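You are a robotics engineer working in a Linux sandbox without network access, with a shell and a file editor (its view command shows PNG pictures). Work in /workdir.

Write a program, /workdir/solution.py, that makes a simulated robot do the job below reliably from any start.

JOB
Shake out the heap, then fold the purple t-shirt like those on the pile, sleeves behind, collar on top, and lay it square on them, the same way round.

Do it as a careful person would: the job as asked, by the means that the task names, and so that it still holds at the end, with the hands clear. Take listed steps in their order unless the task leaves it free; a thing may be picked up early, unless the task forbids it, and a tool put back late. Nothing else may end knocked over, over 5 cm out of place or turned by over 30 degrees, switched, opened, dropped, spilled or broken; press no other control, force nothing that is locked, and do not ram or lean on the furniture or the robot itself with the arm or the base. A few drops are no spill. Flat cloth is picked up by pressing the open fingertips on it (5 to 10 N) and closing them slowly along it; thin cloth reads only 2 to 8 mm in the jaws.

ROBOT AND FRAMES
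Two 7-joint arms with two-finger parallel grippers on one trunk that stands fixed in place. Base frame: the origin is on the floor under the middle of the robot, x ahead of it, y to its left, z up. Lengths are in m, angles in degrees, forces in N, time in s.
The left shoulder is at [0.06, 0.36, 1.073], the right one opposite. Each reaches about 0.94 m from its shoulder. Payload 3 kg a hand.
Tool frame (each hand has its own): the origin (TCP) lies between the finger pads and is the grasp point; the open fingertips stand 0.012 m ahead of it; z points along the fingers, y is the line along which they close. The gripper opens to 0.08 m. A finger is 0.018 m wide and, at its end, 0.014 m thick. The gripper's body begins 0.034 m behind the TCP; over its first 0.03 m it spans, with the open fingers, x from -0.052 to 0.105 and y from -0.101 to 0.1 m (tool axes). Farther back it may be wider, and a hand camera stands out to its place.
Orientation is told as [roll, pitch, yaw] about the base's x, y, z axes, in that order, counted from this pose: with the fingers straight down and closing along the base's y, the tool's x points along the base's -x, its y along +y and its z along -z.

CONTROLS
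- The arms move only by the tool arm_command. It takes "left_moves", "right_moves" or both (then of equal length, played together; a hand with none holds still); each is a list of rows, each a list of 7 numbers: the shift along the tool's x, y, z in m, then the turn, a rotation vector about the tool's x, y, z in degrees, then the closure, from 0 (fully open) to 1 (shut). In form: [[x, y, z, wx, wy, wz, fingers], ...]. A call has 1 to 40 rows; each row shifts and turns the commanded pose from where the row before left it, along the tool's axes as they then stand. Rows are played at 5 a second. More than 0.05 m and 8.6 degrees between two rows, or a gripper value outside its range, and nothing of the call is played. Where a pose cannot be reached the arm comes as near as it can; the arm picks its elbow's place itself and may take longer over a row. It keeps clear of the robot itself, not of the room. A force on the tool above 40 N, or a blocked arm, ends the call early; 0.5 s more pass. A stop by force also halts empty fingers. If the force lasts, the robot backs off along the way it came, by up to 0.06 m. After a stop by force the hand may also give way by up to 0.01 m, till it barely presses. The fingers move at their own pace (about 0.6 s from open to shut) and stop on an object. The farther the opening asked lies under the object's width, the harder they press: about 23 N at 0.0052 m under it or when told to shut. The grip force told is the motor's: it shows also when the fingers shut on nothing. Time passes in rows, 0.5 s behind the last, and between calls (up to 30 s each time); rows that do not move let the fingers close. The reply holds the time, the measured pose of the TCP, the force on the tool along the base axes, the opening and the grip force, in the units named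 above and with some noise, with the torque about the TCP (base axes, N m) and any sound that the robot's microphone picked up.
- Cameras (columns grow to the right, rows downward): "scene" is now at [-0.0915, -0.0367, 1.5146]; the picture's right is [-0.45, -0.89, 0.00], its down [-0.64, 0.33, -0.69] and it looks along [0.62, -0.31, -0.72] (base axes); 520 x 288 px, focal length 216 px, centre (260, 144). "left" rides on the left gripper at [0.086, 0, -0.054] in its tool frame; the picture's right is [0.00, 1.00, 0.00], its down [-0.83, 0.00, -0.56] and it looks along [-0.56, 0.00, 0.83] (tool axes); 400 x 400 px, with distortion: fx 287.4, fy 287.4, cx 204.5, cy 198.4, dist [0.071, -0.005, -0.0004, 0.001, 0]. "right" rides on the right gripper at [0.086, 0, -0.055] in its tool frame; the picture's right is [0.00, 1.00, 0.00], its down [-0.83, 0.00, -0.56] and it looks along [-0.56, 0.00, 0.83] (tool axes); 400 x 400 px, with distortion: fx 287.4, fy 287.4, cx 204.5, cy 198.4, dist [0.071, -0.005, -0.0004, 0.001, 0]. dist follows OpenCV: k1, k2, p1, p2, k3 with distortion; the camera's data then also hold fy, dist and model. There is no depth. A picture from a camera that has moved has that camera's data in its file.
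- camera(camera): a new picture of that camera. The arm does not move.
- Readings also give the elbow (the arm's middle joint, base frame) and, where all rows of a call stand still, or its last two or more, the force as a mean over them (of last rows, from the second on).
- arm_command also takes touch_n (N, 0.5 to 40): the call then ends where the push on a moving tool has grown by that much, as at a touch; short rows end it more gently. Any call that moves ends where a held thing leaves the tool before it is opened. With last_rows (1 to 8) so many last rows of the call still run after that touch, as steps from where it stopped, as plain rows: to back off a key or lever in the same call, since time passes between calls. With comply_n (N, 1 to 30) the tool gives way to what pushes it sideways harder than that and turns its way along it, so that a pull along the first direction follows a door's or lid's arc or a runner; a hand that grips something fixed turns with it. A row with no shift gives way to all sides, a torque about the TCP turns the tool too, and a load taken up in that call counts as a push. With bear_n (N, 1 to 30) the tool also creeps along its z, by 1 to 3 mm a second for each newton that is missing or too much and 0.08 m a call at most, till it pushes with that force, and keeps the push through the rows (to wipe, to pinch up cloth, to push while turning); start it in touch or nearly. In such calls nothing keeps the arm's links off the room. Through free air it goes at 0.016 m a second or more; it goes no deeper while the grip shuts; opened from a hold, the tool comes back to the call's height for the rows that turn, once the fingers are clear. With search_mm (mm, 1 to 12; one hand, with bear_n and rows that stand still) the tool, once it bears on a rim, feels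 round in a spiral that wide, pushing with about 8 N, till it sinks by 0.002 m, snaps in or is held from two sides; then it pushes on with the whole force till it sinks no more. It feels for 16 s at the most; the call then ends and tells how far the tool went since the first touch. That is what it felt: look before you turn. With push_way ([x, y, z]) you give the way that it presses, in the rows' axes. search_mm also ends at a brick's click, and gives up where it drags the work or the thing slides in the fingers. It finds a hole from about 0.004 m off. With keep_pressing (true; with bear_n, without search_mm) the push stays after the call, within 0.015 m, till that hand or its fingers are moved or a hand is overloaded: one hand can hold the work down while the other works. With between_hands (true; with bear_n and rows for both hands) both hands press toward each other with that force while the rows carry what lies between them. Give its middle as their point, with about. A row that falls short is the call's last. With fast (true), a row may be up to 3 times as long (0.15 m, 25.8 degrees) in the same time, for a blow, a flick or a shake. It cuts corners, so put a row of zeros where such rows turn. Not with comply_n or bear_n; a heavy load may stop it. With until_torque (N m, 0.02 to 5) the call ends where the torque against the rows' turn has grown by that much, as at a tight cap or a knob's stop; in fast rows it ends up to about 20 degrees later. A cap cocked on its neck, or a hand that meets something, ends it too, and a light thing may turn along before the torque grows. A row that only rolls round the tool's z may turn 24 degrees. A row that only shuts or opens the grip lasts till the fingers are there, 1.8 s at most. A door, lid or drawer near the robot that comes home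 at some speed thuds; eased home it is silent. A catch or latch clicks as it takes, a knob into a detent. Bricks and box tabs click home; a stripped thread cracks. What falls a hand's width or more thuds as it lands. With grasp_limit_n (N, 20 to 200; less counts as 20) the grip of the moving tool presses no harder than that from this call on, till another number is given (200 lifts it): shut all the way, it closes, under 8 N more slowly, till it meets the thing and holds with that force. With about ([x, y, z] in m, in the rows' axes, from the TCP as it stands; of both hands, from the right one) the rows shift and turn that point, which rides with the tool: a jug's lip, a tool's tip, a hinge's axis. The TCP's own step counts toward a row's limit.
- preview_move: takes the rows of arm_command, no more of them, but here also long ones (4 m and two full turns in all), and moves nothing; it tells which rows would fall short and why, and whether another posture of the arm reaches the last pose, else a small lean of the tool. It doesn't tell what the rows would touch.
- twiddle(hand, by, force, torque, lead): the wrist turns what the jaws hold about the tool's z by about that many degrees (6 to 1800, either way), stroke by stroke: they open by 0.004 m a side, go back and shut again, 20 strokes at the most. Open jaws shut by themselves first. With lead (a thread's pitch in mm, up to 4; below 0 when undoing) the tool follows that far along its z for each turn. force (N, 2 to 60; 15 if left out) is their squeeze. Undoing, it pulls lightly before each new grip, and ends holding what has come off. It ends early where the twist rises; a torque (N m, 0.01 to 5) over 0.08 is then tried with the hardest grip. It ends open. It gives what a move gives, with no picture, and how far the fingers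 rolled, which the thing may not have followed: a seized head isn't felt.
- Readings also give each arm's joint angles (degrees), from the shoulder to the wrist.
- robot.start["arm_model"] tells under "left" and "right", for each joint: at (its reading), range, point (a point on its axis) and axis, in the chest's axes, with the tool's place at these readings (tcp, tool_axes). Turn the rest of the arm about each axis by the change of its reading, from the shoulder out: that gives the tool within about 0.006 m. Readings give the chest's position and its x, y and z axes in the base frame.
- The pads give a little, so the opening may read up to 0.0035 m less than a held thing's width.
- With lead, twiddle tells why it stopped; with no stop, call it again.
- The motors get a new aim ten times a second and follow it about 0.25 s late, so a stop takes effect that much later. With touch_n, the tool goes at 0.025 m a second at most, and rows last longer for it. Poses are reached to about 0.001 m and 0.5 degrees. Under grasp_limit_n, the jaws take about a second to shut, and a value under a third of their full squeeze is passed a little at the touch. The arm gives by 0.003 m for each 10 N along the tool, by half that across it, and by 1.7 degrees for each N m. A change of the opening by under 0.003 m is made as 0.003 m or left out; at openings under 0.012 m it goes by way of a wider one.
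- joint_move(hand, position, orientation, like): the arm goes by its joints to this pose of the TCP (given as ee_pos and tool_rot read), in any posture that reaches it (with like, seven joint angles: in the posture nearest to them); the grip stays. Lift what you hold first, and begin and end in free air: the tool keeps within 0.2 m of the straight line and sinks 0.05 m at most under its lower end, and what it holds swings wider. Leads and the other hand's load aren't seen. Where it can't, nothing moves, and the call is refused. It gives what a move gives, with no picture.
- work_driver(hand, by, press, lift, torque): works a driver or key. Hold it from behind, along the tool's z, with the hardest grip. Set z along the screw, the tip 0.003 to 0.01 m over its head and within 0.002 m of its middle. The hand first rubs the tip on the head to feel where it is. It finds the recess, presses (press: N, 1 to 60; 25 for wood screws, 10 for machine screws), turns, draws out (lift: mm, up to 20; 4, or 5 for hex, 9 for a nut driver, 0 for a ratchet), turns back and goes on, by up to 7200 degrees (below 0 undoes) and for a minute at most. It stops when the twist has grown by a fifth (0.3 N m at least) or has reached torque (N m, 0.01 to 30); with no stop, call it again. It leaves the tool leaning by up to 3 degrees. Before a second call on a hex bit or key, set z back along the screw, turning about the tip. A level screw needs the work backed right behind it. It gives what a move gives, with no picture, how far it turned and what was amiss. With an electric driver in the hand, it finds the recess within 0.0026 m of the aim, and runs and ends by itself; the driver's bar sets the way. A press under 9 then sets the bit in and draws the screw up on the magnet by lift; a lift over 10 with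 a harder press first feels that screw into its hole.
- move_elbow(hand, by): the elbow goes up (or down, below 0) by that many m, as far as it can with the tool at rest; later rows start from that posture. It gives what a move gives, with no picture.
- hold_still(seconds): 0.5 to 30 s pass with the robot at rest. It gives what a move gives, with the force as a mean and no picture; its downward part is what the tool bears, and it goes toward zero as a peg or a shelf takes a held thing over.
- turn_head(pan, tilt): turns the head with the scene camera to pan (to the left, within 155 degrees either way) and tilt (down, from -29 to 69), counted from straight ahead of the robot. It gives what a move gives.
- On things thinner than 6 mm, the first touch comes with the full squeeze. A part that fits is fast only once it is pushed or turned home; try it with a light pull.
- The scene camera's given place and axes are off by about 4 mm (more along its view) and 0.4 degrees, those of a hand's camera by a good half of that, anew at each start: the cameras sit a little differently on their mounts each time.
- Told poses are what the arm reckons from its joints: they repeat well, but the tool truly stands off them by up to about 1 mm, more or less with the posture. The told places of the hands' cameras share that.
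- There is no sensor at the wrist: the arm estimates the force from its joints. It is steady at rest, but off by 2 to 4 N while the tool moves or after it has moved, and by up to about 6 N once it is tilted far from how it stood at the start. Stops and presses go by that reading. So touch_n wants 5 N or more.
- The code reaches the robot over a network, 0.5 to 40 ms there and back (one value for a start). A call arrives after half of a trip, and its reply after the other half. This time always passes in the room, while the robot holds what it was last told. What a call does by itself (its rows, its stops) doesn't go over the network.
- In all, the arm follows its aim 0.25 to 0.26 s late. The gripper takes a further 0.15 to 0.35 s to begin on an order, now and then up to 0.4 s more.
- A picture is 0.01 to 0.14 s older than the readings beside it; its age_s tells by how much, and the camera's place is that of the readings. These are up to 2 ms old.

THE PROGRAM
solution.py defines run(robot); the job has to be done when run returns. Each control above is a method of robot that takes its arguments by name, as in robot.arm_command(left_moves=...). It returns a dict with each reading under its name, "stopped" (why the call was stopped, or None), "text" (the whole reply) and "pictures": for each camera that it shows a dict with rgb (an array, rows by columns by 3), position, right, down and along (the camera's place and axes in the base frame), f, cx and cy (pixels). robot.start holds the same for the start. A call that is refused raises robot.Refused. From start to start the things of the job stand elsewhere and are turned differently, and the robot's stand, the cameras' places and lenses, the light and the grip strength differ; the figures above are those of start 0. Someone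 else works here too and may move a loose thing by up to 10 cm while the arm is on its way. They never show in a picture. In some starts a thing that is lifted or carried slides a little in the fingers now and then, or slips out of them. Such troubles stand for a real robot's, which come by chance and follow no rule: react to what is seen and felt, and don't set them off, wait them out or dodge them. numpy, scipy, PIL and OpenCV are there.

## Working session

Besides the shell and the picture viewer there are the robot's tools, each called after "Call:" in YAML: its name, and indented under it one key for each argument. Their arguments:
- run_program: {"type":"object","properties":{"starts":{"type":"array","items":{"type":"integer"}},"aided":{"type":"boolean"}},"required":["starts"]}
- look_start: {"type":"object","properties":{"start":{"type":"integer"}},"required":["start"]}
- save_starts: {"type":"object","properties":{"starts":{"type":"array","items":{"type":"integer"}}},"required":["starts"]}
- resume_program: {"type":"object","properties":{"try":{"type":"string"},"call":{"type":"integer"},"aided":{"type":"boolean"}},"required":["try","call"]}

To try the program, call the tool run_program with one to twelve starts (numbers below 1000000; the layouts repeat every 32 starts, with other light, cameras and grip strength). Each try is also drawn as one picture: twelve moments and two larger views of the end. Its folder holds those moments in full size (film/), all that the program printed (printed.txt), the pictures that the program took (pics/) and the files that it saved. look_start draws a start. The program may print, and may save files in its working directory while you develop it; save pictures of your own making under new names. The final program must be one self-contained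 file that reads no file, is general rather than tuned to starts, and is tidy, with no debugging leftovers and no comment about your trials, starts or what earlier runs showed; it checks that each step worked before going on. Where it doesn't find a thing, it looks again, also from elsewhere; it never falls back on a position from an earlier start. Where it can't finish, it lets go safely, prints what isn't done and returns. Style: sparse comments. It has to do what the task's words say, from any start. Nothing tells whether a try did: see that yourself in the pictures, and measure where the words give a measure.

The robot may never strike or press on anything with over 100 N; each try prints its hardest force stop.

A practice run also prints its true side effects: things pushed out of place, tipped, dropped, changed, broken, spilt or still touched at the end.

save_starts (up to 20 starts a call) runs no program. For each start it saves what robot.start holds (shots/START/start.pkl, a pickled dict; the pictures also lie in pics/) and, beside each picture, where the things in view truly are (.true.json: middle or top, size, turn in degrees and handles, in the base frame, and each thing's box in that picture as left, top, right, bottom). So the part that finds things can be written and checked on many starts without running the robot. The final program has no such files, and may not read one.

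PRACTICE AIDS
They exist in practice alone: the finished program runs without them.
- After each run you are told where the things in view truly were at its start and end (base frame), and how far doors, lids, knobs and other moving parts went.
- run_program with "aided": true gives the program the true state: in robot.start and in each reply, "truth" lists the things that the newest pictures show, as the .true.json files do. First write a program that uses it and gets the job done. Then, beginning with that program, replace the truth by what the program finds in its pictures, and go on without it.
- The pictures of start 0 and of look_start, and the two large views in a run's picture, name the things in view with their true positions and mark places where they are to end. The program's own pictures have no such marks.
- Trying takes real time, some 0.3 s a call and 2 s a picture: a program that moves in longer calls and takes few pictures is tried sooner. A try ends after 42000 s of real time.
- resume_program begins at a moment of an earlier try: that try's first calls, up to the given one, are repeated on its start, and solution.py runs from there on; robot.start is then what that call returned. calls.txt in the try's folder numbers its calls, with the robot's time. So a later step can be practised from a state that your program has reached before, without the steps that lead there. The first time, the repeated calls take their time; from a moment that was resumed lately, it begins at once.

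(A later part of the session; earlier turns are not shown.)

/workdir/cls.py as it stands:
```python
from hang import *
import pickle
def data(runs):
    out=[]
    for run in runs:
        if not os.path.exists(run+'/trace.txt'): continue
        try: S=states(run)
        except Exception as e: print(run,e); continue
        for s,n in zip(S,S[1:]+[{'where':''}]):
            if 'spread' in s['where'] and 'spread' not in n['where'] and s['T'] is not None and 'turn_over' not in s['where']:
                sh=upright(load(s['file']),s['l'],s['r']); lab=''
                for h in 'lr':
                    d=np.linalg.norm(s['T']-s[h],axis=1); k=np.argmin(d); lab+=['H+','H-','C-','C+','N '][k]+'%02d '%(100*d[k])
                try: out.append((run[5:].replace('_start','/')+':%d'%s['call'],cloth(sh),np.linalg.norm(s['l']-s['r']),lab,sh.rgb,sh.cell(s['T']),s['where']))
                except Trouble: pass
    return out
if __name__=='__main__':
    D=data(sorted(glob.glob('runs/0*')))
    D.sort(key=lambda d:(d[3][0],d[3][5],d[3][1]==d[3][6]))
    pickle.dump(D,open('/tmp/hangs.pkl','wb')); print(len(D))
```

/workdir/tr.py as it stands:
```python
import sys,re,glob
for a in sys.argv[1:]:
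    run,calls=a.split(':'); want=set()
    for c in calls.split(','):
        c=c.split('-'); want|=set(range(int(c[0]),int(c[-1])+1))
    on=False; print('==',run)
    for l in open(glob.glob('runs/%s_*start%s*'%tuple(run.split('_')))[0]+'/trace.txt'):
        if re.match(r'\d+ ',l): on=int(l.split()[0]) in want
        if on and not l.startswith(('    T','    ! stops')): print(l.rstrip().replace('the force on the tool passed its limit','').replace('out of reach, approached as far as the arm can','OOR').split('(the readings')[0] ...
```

```bash
cd /workdir && cat dev/vis.py dev/shirt.py dev/pile.py dev/dbg.py dev/x6.py; cat t9.py
```

```text
class Sheet:
    """A picture redrawn on a plane: cell (row, column) lies at origin + (row * rows + column * columns) * CELL."""

    def __init__(self, pic, origin, rows, columns, size):
        self.origin, self.axes = np.asarray(origin, float), np.array([rows, columns], float)
        cells = np.moveaxis(np.indices([int(s / CELL) for s in size]), 0, -1)
        self.uv = project(pic, self.place(cells)).astype(np.float32)
        self.rgb = self.draw(pic["rgb"])
        self.seen = self.draw(clear_view(pic).astype(np.uint8) * 255) > 250

    def draw(self, image):
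        return cv2.remap(image, self.uv[..., 0], self.uv[..., 1], cv2.INTER_LINEAR)

    def place(self, cells):
        return self.origin + np.asarray(cells) * CELL @ self.axes

    def cell(self, points):
        points = np.asarray(points, float)
        n = points.shape[-1]
        return (points - self.origin[:n]) @ self.axes[:, :n].T / CELL

    def points(self, mask):
        return self.place(np.argwhere(mask))

    def outline(self, mask):
        contours = cv2.findContours(mask.astype(np.uint8), cv2.RETR_EXTERNAL, cv2.CHAIN_APPROX_NONE)[0]
        return self.place(max(contours, key=len)[:, 0, ::-1])

    def sample(self, image, points):
        return ndimage.map_coordinates(image.astype(np.float32), np.moveaxis(self.cell(points), -1, 0), order=1, mode="nearest")


def clear_view(pic):
    seen = np.ones(pic["rgb"].shape[:2], np.uint8)
    seen[:3], seen[-3:], seen[:, :3], seen[:, -3:] = 0, 0, 0, 0
    for corners in pic.get("fingers", ()):
        cv2.fillConvexPoly(seen, cv2.convexHull(project(pic, corners).astype(np.int32)), 0)
    return seen > 0


def finger_corners(p, R, width):
    shape = np.array([(x, y, z) for x in (-0.012, 0.012) for z, ys in ((0.015, (-0.003, 0.017)), (-0.036, (0.003, 0.04)))
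                      for y in ys]) + [0, width / 2, 0]
    return [p + (shape * [1, s, 1]) @ R.T for s in (1, -1)]


def from_above(pic, z):
    return Sheet(pic, [1.15, 0.45, z], [-1, 0, 0], [0, -1, 0], (0.9, 1.6))


def fit_box(points, heading):
    """The tightest rectangle: a frame in its middle, turned as nearly to heading as it goes, and its size in that."""
    middle, _, angle = cv2.minAreaRect((points[:, :2] * 1000).astype(np.float32))
    box = Frame(np.array(middle) / 1000, heading + wrap(4 * (angle - heading)) / 4)
    return box, np.ptp(box.local(points), axis=0)


def find_table(pic, z):
    """The frame at the table's front left corner."""
    sheet = from_above(pic, z)
    tone = cv2.GaussianBlur(np.log(sheet.rgb.astype(np.float32) + 20), (0, 0), 1.5)
    step = np.hypot(*np.gradient(tone, axis=(0, 1))).max(-1)
    plain = ndimage.binary_erosion(sheet.seen & (step < 0.036), iterations=8)
    labels, count = ndimage.label(plain)
    ahead = sheet.place(np.moveaxis(np.indices(plain.shape), 0, -1))
    inner = labels[plain & (ahead[..., 0] > 0.52) & (ahead[..., 1] < 0.1) & ~purple(sheet.rgb)]
    if len(inner) < 1000:
        return None
    top = labels == np.argmax(np.bincount(inner))
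    border = top & ~ndimage.binary_erosion(top) & ndimage.binary_erosion(sheet.seen, iterations=14)
    normals = np.stack(np.gradient(ndimage.gaussian_filter(top.astype(np.float32), 3)), -1)[border]
    rim = sheet.points(border)[:, :2]
    best = None
    for heading in np.arange(-15, 15.1, 0.25):
        votes, corner = [], np.zeros(2)
        for outward in (way(heading + 180), way(heading + 90)):
            facing = normals @ outward > 0.9 * np.linalg.norm(normals, axis=1)
            counts, edges = np.histogram(rim[facing] @ outward, np.arange(-1, 1, CELL))
            counts = ndimage.gaussian_filter1d(counts.astype(float), 1.0)
            votes.append(counts.max())
            corner += outward * (edges[np.argmax(counts)] + 11 * CELL)
        if best is None or sum(votes) > sum(best[0]):
            best = votes, corner, heading
    return Frame(*best[1:]) if min(best[0]) > 10 else None


def find_pile(pic, z, heading, topped=False):
    """The frame of the pile, which is topped once the purple shirt lies on it."""
    sheet = from_above(pic, z)
    r, g, b = np.moveaxis(np.log(cv2.GaussianBlur(sheet.rgb, (0, 0), 1.0).astype(np.float32) + 8), -1, 0)
    yellow = g - b
    wood = np.percentile(yellow[sheet.seen & ~purple(sheet.rgb)], 35)
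    mask = sheet.seen & (yellow > wood + 0.36) & (r - g < 0.5 * yellow) & (r > g - 0.1) & (g > np.median(g[sheet.seen]) - 0.4)
    if topped:
        mask = ndimage.binary_closing(mask | sheet.seen & purple(sheet.rgb), iterations=3)
    mask = largest(ndimage.binary_opening(ndimage.binary_fill_holes(mask), iterations=3))
    if mask.sum() * CELL ** 2 < 0.04:
        return None
    pile, size = fit_box(sheet.outline(mask), heading)
    dbg("pile", pile, size)  #D
    return pile if abs(size - PILE).max() < (0.08 if topped else 0.03) else None


# The flat shirt, as (across from its middle line, up from its hem).
HEM, CUFF, NECK = np.array([0.233, 0.0]), np.array([0.345, 0.522]), np.array([0.074, 0.672])
HALF = np.array([HEM, (0.233, 0.395), (0.275, 0.378), CUFF, (0.088, 0.654), NECK, (0.04, 0.652)])
PATTERN = np.vstack([HALF, HALF[::-1] * [-1, 1]])
RIM = np.vstack([np.linspace(p, q, int(np.linalg.norm(q - p) / 0.02), endpoint=False)
                 for p, q in zip(PATTERN, np.roll(PATTERN, -1, 0))])
FOLD = 0.13
STRIP, PACKET = np.array([0.278, 0.67]), np.array([0.28, 0.358])
COLLAR = 0.193
INSET = 0.016
STATIONS = np.arange(0.1, 0.61, 0.05)
# For each hold: the hand that moves on to a hanging corner, and how far to the right that corner is sought.
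NEXT_CORNER = {"cuffs": ("left", -0.8), "cuff and far hem": ("right", 0.2), "hem and side": ("right", 0.0)}


def upright(pic, a, b):
    """The picture on the upright plane through a and b; columns run from a toward b."""
    along = unit(at(b - a, 0))
    return Sheet(pic, (a + b) / 2 - 0.55 * along, -UP, along, (0.9, 1.1))


def cloth(sheet):
    mask = largest(ndimage.binary_opening(purple(sheet.rgb) & sheet.seen, iterations=2))
    if mask.sum() * CELL ** 2 < 0.003:
        raise Trouble("the shirt is not in view")
    return mask


def inside(sheet, inset):
    """The shirt's points that lie at least inset within its outline."""
    points = sheet.points(ndimage.distance_transform_edt(ndimage.binary_fill_holes(cloth(sheet))) * CELL > inset)
    if len(points) * CELL ** 2 < 0.01:
        raise Trouble("the shirt lies crumpled")
    return points


def far_edge(inner):
    return np.array([inner[abs(inner[:, 1] - v) < 0.02, 0].max(initial=0) + INSET for v in STATIONS])


def find_print(sheet, heading):
    """The frame at the foot of the print, whose second axis runs toward the hem."""
    mask, green = cloth(sheet), sheet.rgb[..., 1]
    points = sheet.points(ndimage.binary_fill_holes(mask) & ~mask & (green > 1.3 * np.median(green[mask])))
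    if len(points) * CELL ** 2 < 0.001:
        raise Trouble("the shirt's front does not show")
    box, size = fit_box(points[np.linalg.norm(points - np.median(points, 0), axis=1) < 0.12], heading)
    return Frame(box.place([0, size[1] / 2]), box.heading)


def best_corner(sheet, merit):
    """The point of the shirt's outline, and the way inward there, that merit(points, inward, sharpness) likes best."""
    mask = ndimage.binary_fill_holes(cloth(sheet))
    points = sheet.outline(mask)[:, :2]
    points = points[sheet.sample(ndimage.binary_erosion(sheet.seen, iterations=6), points) > 0.5]
    if not len(points):
        raise Trouble("no edge of the shirt is in view")
    soft = cv2.GaussianBlur(mask.astype(np.float32), (0, 0), 0.016 / CELL)
    inward = np.stack([sheet.sample(g, points) for g in np.gradient(soft)], -1) @ sheet.axes[:, :2]
    inward /= np.linalg.norm(inward, axis=1, keepdims=True) + 1e-9
    best = np.argmax(merit(points, inward, 2 - 4 * sheet.sample(soft, points)))
    return points[best], inward[best]


class Hang:
    """The outline of a shirt that hangs taut between the hands, as (right of their middle, below them)."""

    def __init__(self, mask, span):
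        self.points, self.span = np.argwhere(ndimage.binary_fill_holes(mask))[:, ::-1] * CELL - [0.55, 0], span

    def corner(self, sideways=0.0):
        low = self.points[self.points[:, 1] > 0.55 * self.points[:, 1].max()]
        return low[np.argmax(low @ [sideways, 1])]

    def depth(self, from_left):
        return self.points[abs(self.points[:, 0] + self.span / 2 - from_left) < 0.005, 1].max(initial=0)

    def hold(self):
        """What the left and the right hand have hold of."""
        (along, depth), area = self.corner(), len(self.points) * CELL ** 2
        foot = np.ptp(self.points[self.points[:, 1] > depth - 0.1, 0])
        dbg("hang", self.span, along, depth, area, foot, self.depth(0.06))  #D
        if area < 0.125 or self.span < 0.45:
            return "unknown"
        if 0.46 < depth < 0.56 and foot > (0.4 if self.span > 0.66 else 0.345):
            return "cuffs"
        if self.span > 0.63 and depth < 0.51 and foot < 0.45:
            if along > -0.06 and self.depth(0.12) > self.depth(self.span - 0.12):
                return "cuff and far hem"
            return "hem and far cuff" if area > 0.15 and self.depth(0.58 * self.span) > 0.3 else "unknown"
        if depth < 0.48 or along < -0.05 or self.depth(0.06) < 0.3:
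            return "unknown"
        return "hem and shoulder" if along > 0.14 and self.span > 0.575 and self.depth(self.span - 0.02) > 0.35 else "hem and side"

    def sleeve_side(self):
        """How far to the right a cuff is to be sought: it hangs lowest, or else nearer to its hand than the hem's corner does."""
        if self.corner()[1] > 0.47:
            return 0.0
        return min((-0.6, 0.6), key=lambda side: np.linalg.norm(self.corner(side) - [np.sign(side) * self.span / 2, 0]))


def fit_pattern(sheet, mask, guess, rim):
    """The frame near guess that puts these pattern points on the outline, and each one's distance outside it."""
    outside = (ndimage.distance_transform_edt(~mask) - ndimage.distance_transform_edt(mask)) * CELL

    def frame(v):
        return Frame(guess.origin + v[:2], guess.heading + 100 * v[2])

    def misses(v):
        return sheet.sample(outside, frame(v).place(rim))

    fits = [optimize.least_squares(misses, [x, y, 0], bounds=(-0.14, 0.14), loss="cauchy", f_scale=0.005, max_nfev=30)
            for x in (-0.02, 0.02) for y in (-0.03, 0.02, 0.07)]
    best = min(fits, key=lambda fit: fit.cost)
    return frame(best.x), best.fun


def pushed(middle, heading, side, length, bend):
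    """The pile after a push toward side (counted from its heading) along an arc of bend degrees a metre."""
    turn = length * bend
    return middle + length * np.sinc(turn / 360) * way(heading + side + turn / 2), heading + turn


def push_point(middle, heading, side, bend, gap):
    """Where the fingers stand for that push: the tighter the arc, the farther from the middle of the edge."""
    depth, width = (np.where(side % 180 == turn, *PILE) for turn in (0, 90))
    aside = np.clip(bend / 2500, 0.065 - width / 2, width / 2 - 0.065)
    return middle - (depth / 2 + 0.016 + gap) * way(heading + side) + aside * way(heading + side - 90)


def pile_miss(middle, heading, goal):
    """How far the pile's ends are from goal's; the collar's end counts most."""
    collar, fold = (np.linalg.norm((middle + u * way(heading)).T - goal.place([u, 0]), axis=-1) for u in (0.19, -0.19))
    return 0.75 * collar + 0.25 * fold


def plan_pushes(pile, goal, table, fence):
    """Up to three pushes (side, length, bend) toward goal that stay in reach, on the table and right of fence."""
    def pushes(plans):
        return [(90 * np.round(side) % 360, length * (length > 0.006), bend * np.where(np.round(side) % 2, *BEND))
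                for side, length, bend in plans]

    def cost(plans):
        middle, heading, total = pile.origin[:, None], pile.heading, 0
        for side, length, bend in pushes(plans):
            for share in (0, 0.5, 1):
                pose = pushed(middle, heading, side, share * length, bend)
                fingers = push_point(*pose, side, bend, 0.035 * (share == 0)).T
                depth, across = table.local(pose[0].T).T
                left = across - [0.14, 0.18] @ abs(way(pose[1] - table.heading))
                beyond = [np.linalg.norm(fingers - SHOULDER["right"][:2], axis=1) - 0.8, fence + 0.06 - table.local(fingers)[:, 1]]
                beyond += [0.085 - depth, depth - 0.37, fence - left] if share else []
                total += (length > 0) * (0.0007 + 3 * np.maximum(beyond, 0).sum(0))
            middle, heading = pose
            total += length * (0.01 + (bend / 2500) ** 2)
        return total + pile_miss(middle, heading, goal)

    random = np.random.default_rng(0)
    plans = random.uniform([[0], [0], [-1]], [[4], [0.6], [1]], (3, 3, 6000)) ** [[1], [2], [1]]
    for scatter in np.geomspace(0.3, 0.01, 40):
        best = plans[..., np.argsort(cost(plans))[:200]]
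        change = random.normal(0, [[0.25], [0.2 * scatter], [2 * scatter]], (3, 3, 3000))
        plans = np.dstack([best, np.clip(best.repeat(15, -1) + change, [[-9], [0], [-1]], [[9], [0.4], [1]])])
    return [tuple(map(float, push)) for push in pushes(best[..., 0]) if push[1]]


import sys, time
LOG = open("trace.txt", "w")
def _f(x):
    if isinstance(x, Frame): return "Frame(%s,%.1f)" % (_f(x.origin), x.heading)
    if isinstance(x, dict): return "{" + ",".join("%s:%s" % (k, _f(v)) for k, v in x.items()) + "}"
    if isinstance(x, (list, tuple, np.ndarray)): return "[" + ",".join(map(_f, x)) + "]"
    return "%.4g" % round(x, 4) if isinstance(x, (float, np.floating)) else str(x)
def dbg(*a):
    print("#", *map(_f, a), file=LOG, flush=True)
LAST = []
def snap(sheet):
    im = sheet.rgb[..., ::-1].copy(); im[~sheet.seen] //= 3
    LAST[:] = [sheet, im, "v%03d.jpg" % CALLS[0]]
    cv2.imwrite(LAST[2], im, [cv2.IMWRITE_JPEG_QUALITY, 95])
def mark(points, r=4):
    if not LAST: return
    for c in LAST[0].cell(np.array(points)[:, :2]): cv2.circle(LAST[1], (int(c[1]), int(c[0])), r, (0, 255, 0) if r > 1 else (0, 0, 255), 1)
    cv2.imwrite(LAST[2], LAST[1], [cv2.IMWRITE_JPEG_QUALITY, 95])
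_note = Arms.note
CALLS = [0]
def _noted(self, reply):
    _note(self, reply); CALLS[0] += 1
    f, names = sys._getframe(1), []
    while f and f.f_code.co_name != "run":
        if f.f_code.co_name not in ("play", "path", "move", "<listcomp>"): names.append(f.f_code.co_name)
        f = f.f_back
    s = self.state
    if reply.get("pictures") and names[0] == "look":
        print("%d %.1f %s %s" % (CALLS[0], s["time"], "<".join(names[:3]), list(reply["pictures"])), file=LOG)
        for x in reply.get("truth", []):
            if "purple" in x["name"]: print("    T", _f(x.get("own_corners")), _f(x.get("neck")), x.get("lies_open"), file=LOG)
            if "folded" in x["name"] and set(names) & {"see_pile"}: print("    P", x["name"][7], x["centre"], x["yaw"] + 90, file=LOG)
    else:
        print("%d %.1f %s" % (CALLS[0], s["time"], "<".join(names[:3])), time.strftime("%H:%M:%S"), reply.get("stopped") or "", file=LOG)
        for h in HANDS:
            print("    " + h[0], _f(s[h + "_ee_pos"]), _f(np.round(s[h + "_tool_rot"])), "F", _f(s[h + "_contact_force"]), "w", s[h + "_width"], s[h + "_grip_force"], "e", _f(np.round(s[h + "_elbow"], 2)), "q", _f(np.round(s[h + "_joint angles"])), file=LOG)
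        for l in s["text"].split("\n"):
            if l and not l.startswith(("left_", "right_", "chest", "head", "time", "taken", "left joints allow", "right joints allow", "stopped")): print("    !", l, file=LOG)
    LOG.flush()
    return reply
Arms.note = _noted


PATIENCE = 260
from t7 import *
X=np.arange(-0.3,0.301,0.05)
def prof(d):
    p=Hang(d[1],d[2]).points
    return np.r_[d[2],[p[abs(p[:,0]-x)<0.012,1].max(initial=0) for x in X]]
P=np.array([prof(d) for d in D]); N={d[0]:i for i,d in enumerate(D)}
mir=lambda v:np.concatenate([v[...,:1],v[...,:0:-1]],-1)
seeds={'HS':['028/101:55','028/112:121','028/115:95','028/106:141','028/121:94','027/66:57'],
'HCf':['028/101:43','028/112:87','028/121:84','028/106:131','027/66:47'],
'HSf':['028/101:69','028/112:134','-028/121:34','-028/106:81','-027/84:68'],
'HCn':['027/76:67','028/106:171'],
'HN':['027/87:37','-028/127:64','-027/94:40','-028/127:98'],
'CC':['028/121:72','028/106:119','028/127:44','028/127:151','027/84:89'],
'HH':['027/94:132'],
'V':['027/84:45','-027/71:48','028/106:38'],
'HSx':['028/101:112','028/112:65','028/101:78'],
}
C={k:np.mean([mir(P[N[n[1:]]]) if n[0]=='-' else P[N[n]] for n in v],0) for k,v in seeds.items()}
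def dist(P,c): return np.minimum(abs(P-c),0.12).mean(-1)
def assign():
    names=[k+s for k in C for s in ('','-')]; M=np.array([dist(P,mir(C[k[:-1]]) if k[-1]=='-' else C[k]) for k in names])
    return [names[i] for i in M.argmin(0)],M.min(0),np.sort(M,0)
for it in range(3):
    A,d,_=assign()
    for k in C:
        m=[P[i] if a==k else mir(P[i]) for i,a in enumerate(A) if a.rstrip('-')==k and d[i]<0.06]
        if k in('CC','HH'): m+=[mir(x) for x in m]
        C[k]=np.round(np.median(m,0),2)
A,d,so=assign()
def show(idx,cols=12):
    ims=[]
    for i in idx:
        e=D[i]; im=np.clip(e[4][:340,50:500,::-1]*1.5,0,255).astype(np.uint8).copy(); im[~ndimage.binary_fill_holes(e[1])[:340,50:500]]=235
        for k,c in enumerate(e[5]): cv2.putText(im,'HHCCN'[k],(int(c[1])-58,int(c[0])+20),0,1.2,(0,170,0),4)
        cv2.putText(im,'%d %s %d'%(i,A[i],1000*d[i]),(3,332),0,1.4,(0,0,255),3); im[:,-3:]=0; ims.append(im)
    mont(ims,'pics/m.png',cols,1900/450/cols)
order=sorted(range(len(D)),key=lambda i:(A[i].replace('CC-','CC'),d[i]))
if __name__=='__main__':
    for k in C: print(k,(100*C[k]).round().astype(int).tolist(),sum(a==k for a in A),sum(a==k+'-' for a in A))
    show([i for i in order if d[i]>0.019],13)
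```

```bash
cd /workdir && python3 tr.py 028_121:176-220 | cut -c1-260
```

```text
== 028_121
176 346.3 look<search<see_pile ['right']
    P y [0.486, -0.272, 0.772] 82.0
    P t [0.492, -0.265, 0.752] 81.0
# pile Frame([0.4821,-0.2768],83.0) [0.3484,0.2741]
# plan 0.0442 [[270,0.0354,-150.2]]
177 352.6 push<slide_pile<fetch_pile 14:07:42
    l [0.469,0.17,1.041] [-0,-0,-50] F [-0.6,-1.9,-0.3] w 0.08 0.1 e [0.06,0.37,1.4] q [30,-15,-5,139,-1,55,-24]
    r [0.35,-0.185,0.885] [0,0,-12] F [-0.8,-0.9,-0.8] w 0.08 0.1 e [0.03,-0.31,1.39] q [-2,-16,39,166,23,28,27]
# expect Frame([0.5169,-0.2827],77.7)
178 354.0 search<see_pile<push 14:07:44
    l [0.469,0.1701,1.041] [-0,-0,-50] F [0.6,-2.1,-0.4] w 0.08 0.1 e [0.06,0.37,1.4] q [30,-15,-5,139,-1,55,-24]
    r [0.46,-0.2918,1.123] [0,15,10] F [-1.5,0.5,-0.6] w 0.08 0.1 e [0.04,-0.33,1.4] q [-10,-18,18,127,4,86,-4]
179 354.0 look<search<see_pile ['right']
    P y [0.518, -0.277, 0.772] 78.0
    P t [0.525, -0.27, 0.752] 77.0
# pile Frame([0.5122,-0.2823],78.0) [0.3472,0.2733]
# plan 0.0058 []
180 356.4 overview<see_doubled<stack 14:07:46
    l [0.5279,-0.0141,1.192] [-0,8,-7] F [-0.9,-2.2,-0.1] w 0.08 0.0 e [0.18,0.27,1.37] q [34,12,4,84,3,91,31]
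    r [0.4854,-0.3922,1.193] [-0,8,-6] F [0.7,-0.7,-0.7] w 0.08 0.1 e [0.04,-0.33,1.4] q [-18,-19,12,119,4,88,-2]
181 357.3 unwind<overview<see_doubled 14:07:47
    l [0.528,-0.0144,1.192] [-0,8,-7] F [-3.1,-0.9,-1.4] w 0.08 0.0 e [0.18,0.27,1.36] q [34,12,4,84,3,91,31]
    r [0.4854,-0.3915,1.193] [-0,8,-6] F [-1.7,0,0.1] w 0.08 0.0 e [0.04,-0.32,1.4] q [-24,-20,17,119,5,88,-3]
182 357.3 look<view<overview ['left']
183 357.3 look<view<overview ['right']
# box Frame([0.5833,0.0137],-9.7) [0.281,0.1945]
184 360.6 pinch<take_end<stack 14:08:08
    l [0.4608,-0.0112,0.7787] [0,-12,-71] F [-1.9,-3.1,3.1] w 0.0398 0.1 e [0.24,0.21,1.31] q [37,30,6,132,17,8,-45]
    r [0.6883,-0.0651,0.7762] [-0,0,57] F [-0.9,0.1,3.2] w 0.0401 0.3 e [0.35,-0.3,1.21] q [6,52,22,89,-26,44,-18]
185 364.3 grip<gather<pinch 14:10:21
    l [0.4623,-0.0108,0.7768] [0,-12,-70] F [0.3,-1.1,5.1] w 0.0042 21.8 e [0.24,0.21,1.3] q [37,30,7,132,17,7,-45]
    r [0.687,-0.0647,0.7723] [0,0,58] F [-2.6,1.4,5.7] w 0.0033 22.2 e [0.35,-0.3,1.21] q [6,52,22,89,-26,44,-18]
# corners Frame([0.5633,-0.0853],-12.8) [[-0.1146,-0.0471],[0.1173,-0.0465]]
# roll -0.0741 0.3533 [[-0.1146,-0.0003],[0.1173,0.0003]]
186 368.6 stack<fold<persist 14:12:27
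    l [0.3659,-0.4123,0.8157] [-0,-18,-72] F [-0.9,-0.1,0.4] w 0.0042 21.9 e [0.17,0.06,1.13] q [71,64,-4,60,7,38,-8]
    r [0.5949,-0.4688,0.8154] [-0,-18,58] F [-1.8,2,0.2] w 0.0032 21.4 e [0.22,-0.54,1.3] q [-63,36,45,131,-18,21,-66]
187 371.7 release<stack<fold 14:13:27
    l [0.3665,-0.4137,0.8946] [-0,-18,-72] F [-1,-1.3,1.1] w 0.0401 0.1 e [0.2,0.08,1.18] q [60,58,13,62,-13,44,1]
    r [0.5956,-0.4706,0.8951] [-0,-18,58] F [0.1,1.1,-0.6] w 0.0401 0.0 e [0.17,-0.52,1.33] q [-75,27,59,132,-11,30,-69]
188 375.7 judge<fold<persist 14:13:31
    l [0.4699,0.1725,1.041] [0,-0,-50] F [-1.4,-1,0.3] w 0.08 0.1 e [0.06,0.35,1.4] q [20,-15,5,140,2,55,-27]
    r [0.4566,-0.2901,1.123] [-0,16,10] F [0.2,-0.5,-0.6] w 0.08 0.1 e [0.06,-0.14,1.32] q [-69,-48,61,125,32,98,-33]
189 375.7 look<view<judge ['right']
# judge [0.0032,-0.0122,-0.0051,0.0137] [0.0112,0.0012,0.0023,0.0219] -0.1788
190 376.8 tidy<persist 14:13:32
    l [0.4688,0.1715,1.042] [0,0,-50] F [-1.2,-0.2,-0.3] w 0.08 0.1 e [0.06,0.35,1.4] q [20,-15,5,139,1,56,-26]
    r [0.4568,-0.2906,1.123] [-0,16,10] F [-0.4,-0.1,-0.6] w 0.08 0.0 e [0.06,-0.14,1.32] q [-69,-47,61,125,32,98,-33]
# expect Frame([0.5122,-0.2823],78.0)
191 376.8 look<search<see_pile ['right']
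    P y [0.518, -0.277, 0.772] 78.0
    P t [0.525, -0.27, 0.752] 77.0
# pile Frame([0.5126,-0.2884],79.0) [0.3787,0.2964]
# plan 0.5601 [[180,0.2191,-12.55],[270,0.2775,-291.7]]
192 384.8 push<slide_pile<return_pile 14:15:24
    l [0.469,0.1717,1.042] [0,0,-50] F [-4.4,-1.6,1.2] w 0.08 0.1 e [0.06,0.35,1.4] q [20,-15,5,139,1,56,-26]
    r [0.524,-0.2848,0.8852] [-0,7,76] F [-0.3,0.8,-1] w 0.08 0.0 e [0.13,-0.14,1.31] q [-88,-39,101,138,46,47,-97]
# expect Frame([0.4656,-0.5024],76.2)
193 386.7 search<see_pile<push 14:15:25
    l [0.469,0.1716,1.042] [0,0,-50] F [-1.2,-0.7,0.9] w 0.08 0.0 e [0.06,0.35,1.4] q [20,-15,5,139,1,56,-26]
    r [0.4123,-0.4833,1.123] [0,16,-20] F [-0.1,1.1,-1.1] w 0.08 0.1 e [0.14,-0.15,1.31] q [-94,-51,57,130,32,99,-35]
194 389.1 unwind<search<see_pile 14:15:27
    l [0.4688,0.1718,1.042] [0,0,-50] F [-1.1,-0.9,-1] w 0.08 0.2 e [0.06,0.35,1.4] q [20,-15,5,139,1,56,-26]
    r [0.4126,-0.4836,1.123] [0,15,-19] F [0.8,0.3,0.8] w 0.08 0.1 e [0.04,-0.3,1.39] q [-44,-24,22,132,7,87,-8]
195 389.1 look<search<see_pile ['right']
    P y [0.469, -0.505, 0.772] 75.0
    P t [0.476, -0.495, 0.752] 75.0
# pile Frame([0.4643,-0.5157],76.1) [0.384,0.2961]
# plan 0.3702 [[0,0.0108,54.3],[270,0.2734,-297.8]]
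196 394.6 push<slide_pile<return_pile 14:16:06
    l [0.4691,0.1714,1.042] [0,0,-50] F [-1.6,-1.6,-1.1] w 0.08 0.1 e [0.06,0.35,1.4] q [20,-15,5,139,1,56,-26]
    r [0.4345,-0.7309,0.8836] [0,-7,77] F [0,-0.7,-1.1] w 0.08 0.2 e [0.17,-0.48,1.36] q [-52,15,6,129,6,40,-128]
# expect Frame([0.4669,-0.5052],76.7)
197 396.5 search<see_pile<push 14:16:07
    l [0.4689,0.1717,1.042] [0,0,-50] F [-0.6,-2,-1.5] w 0.08 0.0 e [0.06,0.35,1.4] q [20,-15,5,139,1,56,-26]
    r [0.4137,-0.4873,1.125] [0,15,-20] F [-0.3,-0.5,0.6] w 0.08 0.2 e [0.04,-0.3,1.39] q [-45,-24,22,132,7,87,-8]
198 396.5 look<search<see_pile ['right']
    P y [0.469, -0.505, 0.772] 75.0
    P t [0.476, -0.495, 0.752] 75.0
# pile Frame([0.4635,-0.516],76.1) [0.385,0.2956]
# plan 0.3705 [[270,0.2718,-290.1],[90,0.0086,-224.9]]
199 400.4 push<slide_pile<return_pile 14:16:11
    l [0.4689,0.1718,1.042] [0,0,-50] F [-1.8,-2,0.2] w 0.08 0.1 e [0.06,0.35,1.4] q [20,-15,5,139,1,56,-26]
    r [0.3285,-0.3836,0.9022] [0,-3,-15] F [-0.6,-0.5,0.7] w 0.08 0.0 e [-0.01,-0.04,1.04] q [-62,-98,83,174,87,97,-40]
    ! right hand OOR: row 4 (row 4: joint 2, 4 at its end (1 is at the shoulder); short by 0.043 m and 3.0 degrees)
200 401.2 push<slide_pile<return_pile 14:16:12
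    l [0.4688,0.1718,1.042] [0,0,-50] F [-1.9,-2.3,0.2] w 0.08 0.0 e [0.06,0.35,1.4] q [20,-15,5,139,1,56,-26]
    r [0.3276,-0.3812,0.9021] [1,-3,-15] F [0.1,0.1,-1.1] w 0.08 0.1 e [-0.02,-0.05,1.04] q [-62,-98,83,174,87,97,-40]
    ! right hand OOR: row 1 (row 1: joint 2, 4 at its end (1 is at the shoulder); short by 0.013 m and 0.0 degrees)
# TROUBLE the right hand fell short
201 401.9 tidy<persist 14:16:13
    l [0.469,0.172,1.044] [-0,-0,-50] F [-0.9,-1,-1.1] w 0.08 0.0 e [0.06,0.35,1.4] q [20,-15,5,139,2,56,-27]
    r [0.3278,-0.3813,0.9021] [1,-3,-15] F [0.3,0,-1.1] w 0.08 0.0 e [-0.02,-0.05,1.04] q [-62,-98,83,174,87,97,-40]
# expect Frame([0.4635,-0.516],76.1)
202 404.0 search<see_pile<return_pile 14:16:14
    l [0.4687,0.1722,1.043] [-0,-0,-50] F [-1.9,-2.1,-0.1] w 0.08 0.1 e [0.06,0.35,1.4] q [20,-15,5,139,2,56,-27]
    r [0.4106,-0.4938,1.123] [0,16,-21] F [-0.7,-0.3,0.7] w 0.08 0.0 e [0.2,-0.12,1.25] q [-107,-65,59,128,40,107,-45]
203 406.9 unwind<search<see_pile 14:16:17
    l [0.4687,0.1722,1.043] [-0,-0,-50] F [-2.2,-1.1,0.8] w 0.08 0.0 e [0.06,0.35,1.4] q [20,-15,5,139,2,56,-27]
    r [0.4105,-0.4939,1.124] [-0,15,-21] F [0,-0.1,1.3] w 0.08 0.1 e [0.05,-0.27,1.39] q [-56,-27,30,132,11,87,-11]
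204 406.9 look<search<see_pile ['right']
    P y [0.469, -0.505, 0.772] 75.0
    P t [0.476, -0.495, 0.752] 75.0
# pile Frame([0.4632,-0.5163],76.0) [0.3851,0.2954]
# plan 0.3704 [[0,0.0098,155.5],[270,0.2737,-300]]
205 412.4 push<slide_pile<return_pile 14:16:54
    l [0.4689,0.1717,1.043] [-0,0,-50] F [-0.8,-1.7,0.3] w 0.08 0.1 e [0.06,0.35,1.4] q [20,-15,5,139,2,56,-27]
    r [0.4777,-0.7335,0.8825] [0,-7,77] F [0.2,-1.5,-0.9] w 0.08 0.1 e [0.17,-0.51,1.34] q [-63,20,20,122,-1,42,-120]
# expect Frame([0.4654,-0.5067],77.5)
206 414.5 search<see_pile<push 14:16:56
    l [0.4686,0.1723,1.043] [-0,-0,-50] F [-1.3,-0.7,0.4] w 0.08 0.1 e [0.06,0.35,1.4] q [20,-15,5,139,2,56,-27]
    r [0.4108,-0.4866,1.124] [0,16,-20] F [-0.6,-0.4,0.1] w 0.08 0.1 e [0.05,-0.27,1.39] q [-55,-27,30,132,11,87,-12]
207 416.2 unwind<search<see_pile 14:16:58
    l [0.4687,0.1721,1.043] [-0,-0,-50] F [-0.9,-0.8,1] w 0.08 0.0 e [0.06,0.35,1.4] q [20,-15,5,139,2,56,-27]
    r [0.4113,-0.4865,1.124] [-0,16,-20] F [-0.1,-0.7,1.6] w 0.08 0.1 e [0.02,-0.34,1.4] q [-20,-23,0,132,-0,86,-0]
208 416.2 look<search<see_pile ['right']
    P y [0.471, -0.496, 0.772] 77.0
    P t [0.479, -0.486, 0.752] 76.0
# pile Frame([0.4668,-0.5071],77.6) [0.3849,0.2963]
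# plan 0.375 [[270,0.274,-300]]
209 421.1 push<slide_pile<return_pile 14:17:02
    l [0.4687,0.1721,1.043] [-0,-0,-50] F [-0.6,-2.4,-1] w 0.08 0.0 e [0.06,0.35,1.4] q [20,-15,5,139,2,56,-27]
    r [0.3286,-0.3814,0.903] [1,-4,-13] F [-0.1,0.1,0.4] w 0.08 0.1 e [-0.02,-0.05,1.03] q [-61,-99,83,174,87,97,-41]
    ! right hand OOR: row 4 (row 4: joint 2, 4 at its end (1 is at the shoulder); short by 0.045 m and 4.0 degrees)
210 421.9 push<slide_pile<return_pile 14:17:03
    l [0.4686,0.1722,1.043] [-0,-0,-50] F [-1.6,-2,-0.9] w 0.08 0.2 e [0.06,0.35,1.4] q [20,-15,5,139,2,56,-27]
    r [0.3278,-0.3789,0.9029] [1,-4,-13] F [0.1,-1,0.5] w 0.08 0.1 e [-0.02,-0.05,1.03] q [-61,-99,83,174,87,97,-41]
    ! right hand OOR: row 1 (row 1: joint 2, 4 at its end (1 is at the shoulder); short by 0.013 m and 0.0 degrees)
# TROUBLE the right hand fell short
211 422.6 tidy<persist 14:17:04
    l [0.4686,0.1719,1.042] [0,0,-50] F [-1.6,-1.4,0.5] w 0.08 0.0 e [0.06,0.35,1.4] q [20,-15,5,139,1,56,-26]
    r [0.328,-0.3789,0.9029] [1,-4,-13] F [0.1,-0.7,0.3] w 0.08 0.1 e [-0.02,-0.05,1.03] q [-61,-99,83,174,87,97,-41]
# expect Frame([0.4668,-0.5071],77.6)
212 424.7 search<see_pile<return_pile 14:17:05
    l [0.4682,0.1718,1.042] [0,0,-50] F [-1.6,-0.6,-0.5] w 0.08 0.0 e [0.06,0.35,1.4] q [20,-15,5,139,1,56,-26]
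    r [0.4145,-0.4865,1.122] [-0,16,-20] F [-1.2,0.6,-0.3] w 0.08 0.1 e [0.2,-0.12,1.24] q [-106,-65,59,127,40,108,-45]
213 427.7 unwind<search<see_pile 14:17:08
    l [0.4682,0.1718,1.042] [0,0,-50] F [-1.5,-1.7,0] w 0.08 0.1 e [0.06,0.35,1.4] q [20,-15,5,139,1,56,-26]
    r [0.4144,-0.4867,1.123] [-0,16,-20] F [-0.1,-0.7,0.2] w 0.08 0.0 e [0.05,-0.28,1.39] q [-53,-26,29,132,10,87,-10]
214 427.7 look<search<see_pile ['right']
    P y [0.471, -0.496, 0.772] 77.0
    P t [0.479, -0.486, 0.752] 76.0
# pile Frame([0.4661,-0.5069],77.6) [0.3849,0.2959]
# plan 0.3753 [[270,0.274,-300]]
215 431.8 push<slide_pile<return_pile 14:17:12
    l [0.4683,0.1718,1.042] [0,0,-50] F [-1.5,-2.4,-1] w 0.08 0.0 e [0.06,0.35,1.4] q [20,-15,5,139,1,56,-26]
    r [0.3275,-0.3819,0.902] [0,-3,-14] F [-0.1,-0.8,0.1] w 0.08 0.0 e [-0.02,-0.04,1.03] q [-61,-99,83,174,87,97,-41]
    ! right hand OOR: row 4 (row 4: joint 2, 4 at its end (1 is at the shoulder); short by 0.045 m and 4.0 degrees)
216 432.5 push<slide_pile<return_pile 14:17:13
    l [0.4682,0.1718,1.042] [0,0,-50] F [-1.6,-2.4,-1] w 0.08 0.1 e [0.06,0.35,1.4] q [20,-15,5,139,1,56,-26]
    r [0.3267,-0.3799,0.903] [0,-3,-13] F [0.6,0.7,0] w 0.08 0.1 e [-0.02,-0.05,1.03] q [-61,-99,83,174,87,97,-41]
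    ! right hand OOR: row 1 (row 1: joint 2, 4 at its end (1 is at the shoulder); short by 0.013 m and 0.0 degrees)
# TROUBLE the right hand fell short
217 434.2 release 14:17:14
    l [0.4681,0.1723,1.123] [0,0,-50] F [-0.7,-1,0.2] w 0.04 0.0 e [0.03,0.36,1.4] q [20,-19,5,131,1,68,-26]
    r [0.3271,-0.3797,0.9822] [0,-3,-13] F [0.5,0.6,-1] w 0.04 0.0 e [-0.04,-0.06,1.14] q [-59,-85,59,170,61,87,-38]
```

```bash
cd /workdir && ls runs | tail -8; ls runs/*028*121* | head -30; head -20 runs/*028*121*/calls.txt | cut -c1-300; cat res.py; cat t7.py; cat ed.py
```

```text
027_start87
027_start94
028_start101
028_start106
028_start112
028_start115
028_start121
028_start127
calls.txt
film
film.png
pics
printed.txt
solution.py
trace.txt
v013.jpg
v020.jpg
v026.jpg
v038.jpg
v050.jpg
v061.jpg
v076.jpg
v088.jpg
v100.jpg
v112.jpg
v120.jpg
v121.jpg
v126.jpg
v132.jpg
v136.jpg
v142.jpg
v183.jpg
v189.jpg
1 1.6 s arm_command
2 1.6 s camera
3 3.5 s arm_command
4 7.3 s arm_command
5 8.3 s arm_command
6 8.4 s camera
7 9.8 s turn_head
8 17.3 s arm_command
9 18.9 s arm_command
10 18.9 s camera
11 20.9 s arm_command
12 20.9 s camera
13 21.0 s camera
14 23.3 s arm_command
15 25.0 s arm_command
16 30.5 s arm_command
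17 30.6 s camera
18 34.3 s arm_command
19 37.1 s arm_command
20 37.1 s camera
from hang import *
import tools; tools.dbg=lambda *a:None
# res.py 027_84 ... : pile before, shirt just laid, shirt at the end, all in the pile's frame
def crop(pic,F,z,res=0.001):
    U,V=np.meshgrid(np.arange(0.24,-0.24,-res),np.arange(-0.2,0.2,res),indexing='ij')
    P=np.dstack([F.place(np.stack([U,V],-1)),U*0+z]); uv=project(pic,P).astype(np.float32)
    return cv2.remap(pic['rgb'],uv[...,0],uv[...,1],cv2.INTER_CUBIC)
def cont(m): return max(cv2.findContours(m.astype(np.uint8),cv2.RETR_EXTERNAL,cv2.CHAIN_APPROX_NONE)[0],key=len)
def ext(m):
    r,c=np.nonzero(m); return np.array([c.min()-200,c.max()-200,240-r.max(),240-r.min()])
def mid(m):
    rows=[np.nonzero(x)[0] for x in m[120:380]]; cols=[np.nonzero(x)[0] for x in m.T[100:300]]
    return np.round([np.median([x[0] for x in rows if len(x)])-200,np.median([x[-1] for x in rows if len(x)])-200,240-np.median([x[-1] for x in cols if len(x)]),240-np.median([x[0] for x in cols if len(x)])])
ims=[]
for a in sys.argv[1:]:
    run=glob.glob('runs/%s_*start%s'%tuple(a.split('_')))[0]; S=states(run)
    J=[i for i,s in enumerate(S) if 'judge' in s['where']]
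    if not J: print(a,'no judge'); continue
    j=J[-1]; top=S[j]['top']; b=[s for s in S[:j] if 'see_pile' in s['where']][-1]
    pic=load(b['file']); F=find_pile(pic,top+0.036,90); im0=crop(pic,F,top+0.029)
    r,g,bl=np.moveaxis(im0.astype(float)+8,-1,0); y=np.log(g/bl); y0=np.percentile(y,85)
    ym=largest(ndimage.binary_opening(ndimage.binary_fill_holes((y>y0-0.3)&(r>0.9*g)&(r<1.4*g)),iterations=5))
    im1=crop(load(S[j]['file']),F,top+0.045); m1=largest(ndimage.binary_fill_holes(purple(im1)))
    pic=load(S[-1]['file']); G=find_pile(pic,top+0.045,0,True) or F; im2=crop(pic,G,top+0.045); m2=largest(ndimage.binary_fill_holes(purple(im2)))
    print(a,'(left right fold collar) pile',ext(ym),'| shirt extreme',ext(m1)-ext(ym),'median',mid(m1)-mid(ym),'| size',np.diff(ext(ym))[::2],np.diff(ext(m1))[::2],'end',np.diff(ext(m2))[::2])
    for im in (im0,im1): cv2.drawContours(im,[cont(ym)],0,(255,0,0),1)
    cv2.putText(im0,a,(3,470),0,0.7,(255,0,0),2)
    ims+=[x[...,::-1].copy() for x in (im0,im1,im2)]
mont(ims,'pics/m.png',6 if len(ims)>6 else 3,0.76 if len(ims)>6 else 1.2)
from cls import *
import tools; tools.dbg=lambda *a:None
if not os.path.exists('/tmp/hangs2.pkl'):
    D=data(sorted(glob.glob('runs/0*')))
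    D.sort(key=lambda d:(d[3][0],d[3][5],d[3][1]==d[3][6]))
    pickle.dump(D,open('/tmp/hangs2.pkl','wb'))
D=pickle.load(open('/tmp/hangs2.pkl','rb'))
def draw(idx,pick=None,cols=7):
    ims=[]
    for i in idx:
        d=D[i]; H=Hang(d[1],d[2]); im=np.clip(d[4][:340,50:500,::-1]*1.5,0,255).astype(np.uint8).copy()
        im[~ndimage.binary_fill_holes(d[1])[:340,50:500]]=235
        for k,c in enumerate(d[5]): cv2.putText(im,'HHCCN'[k],(int(c[1])-58,int(c[0])+12),0,1,(0,170,0),3)
        cv2.putText(im,'%d %s s%d'%(i,H.hold(),100*d[2]),(3,332),0,0.9,(0,0,255),2)
        if pick:
            p=pick(H); cv2.circle(im,(int((p[0]+0.55)/CELL)-50,int(p[1]/CELL)),12,(0,0,255),3)
        im[:,-3:]=0; ims.append(im)
    mont(ims,'pics/m.png',cols,1850/450/cols)
if __name__=='__main__':
    print(len(D))
    idx=[i for i,d in enumerate(D) if Hang(d[1],d[2]).hold() in('tangle','hem and side','side and hem','hems')]
    print(len(idx)); draw(idx,cols=8)
def swap(file, start, end, text):
    s=open(file).read(); a=s.index(start); b=s.index(end,a+1) if end else len(s)
    open(file,'w').write(s[:a]+text+s[b:])
def sub(file, old, new):
    s=open(file).read(); assert s.count(old)>=1,(old,s.count(old)); open(file,'w').write(s.replace(old,new))
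J,B,V,S='dev/job.py','dev/base.py','dev/vis.py','dev/shirt.py'
```

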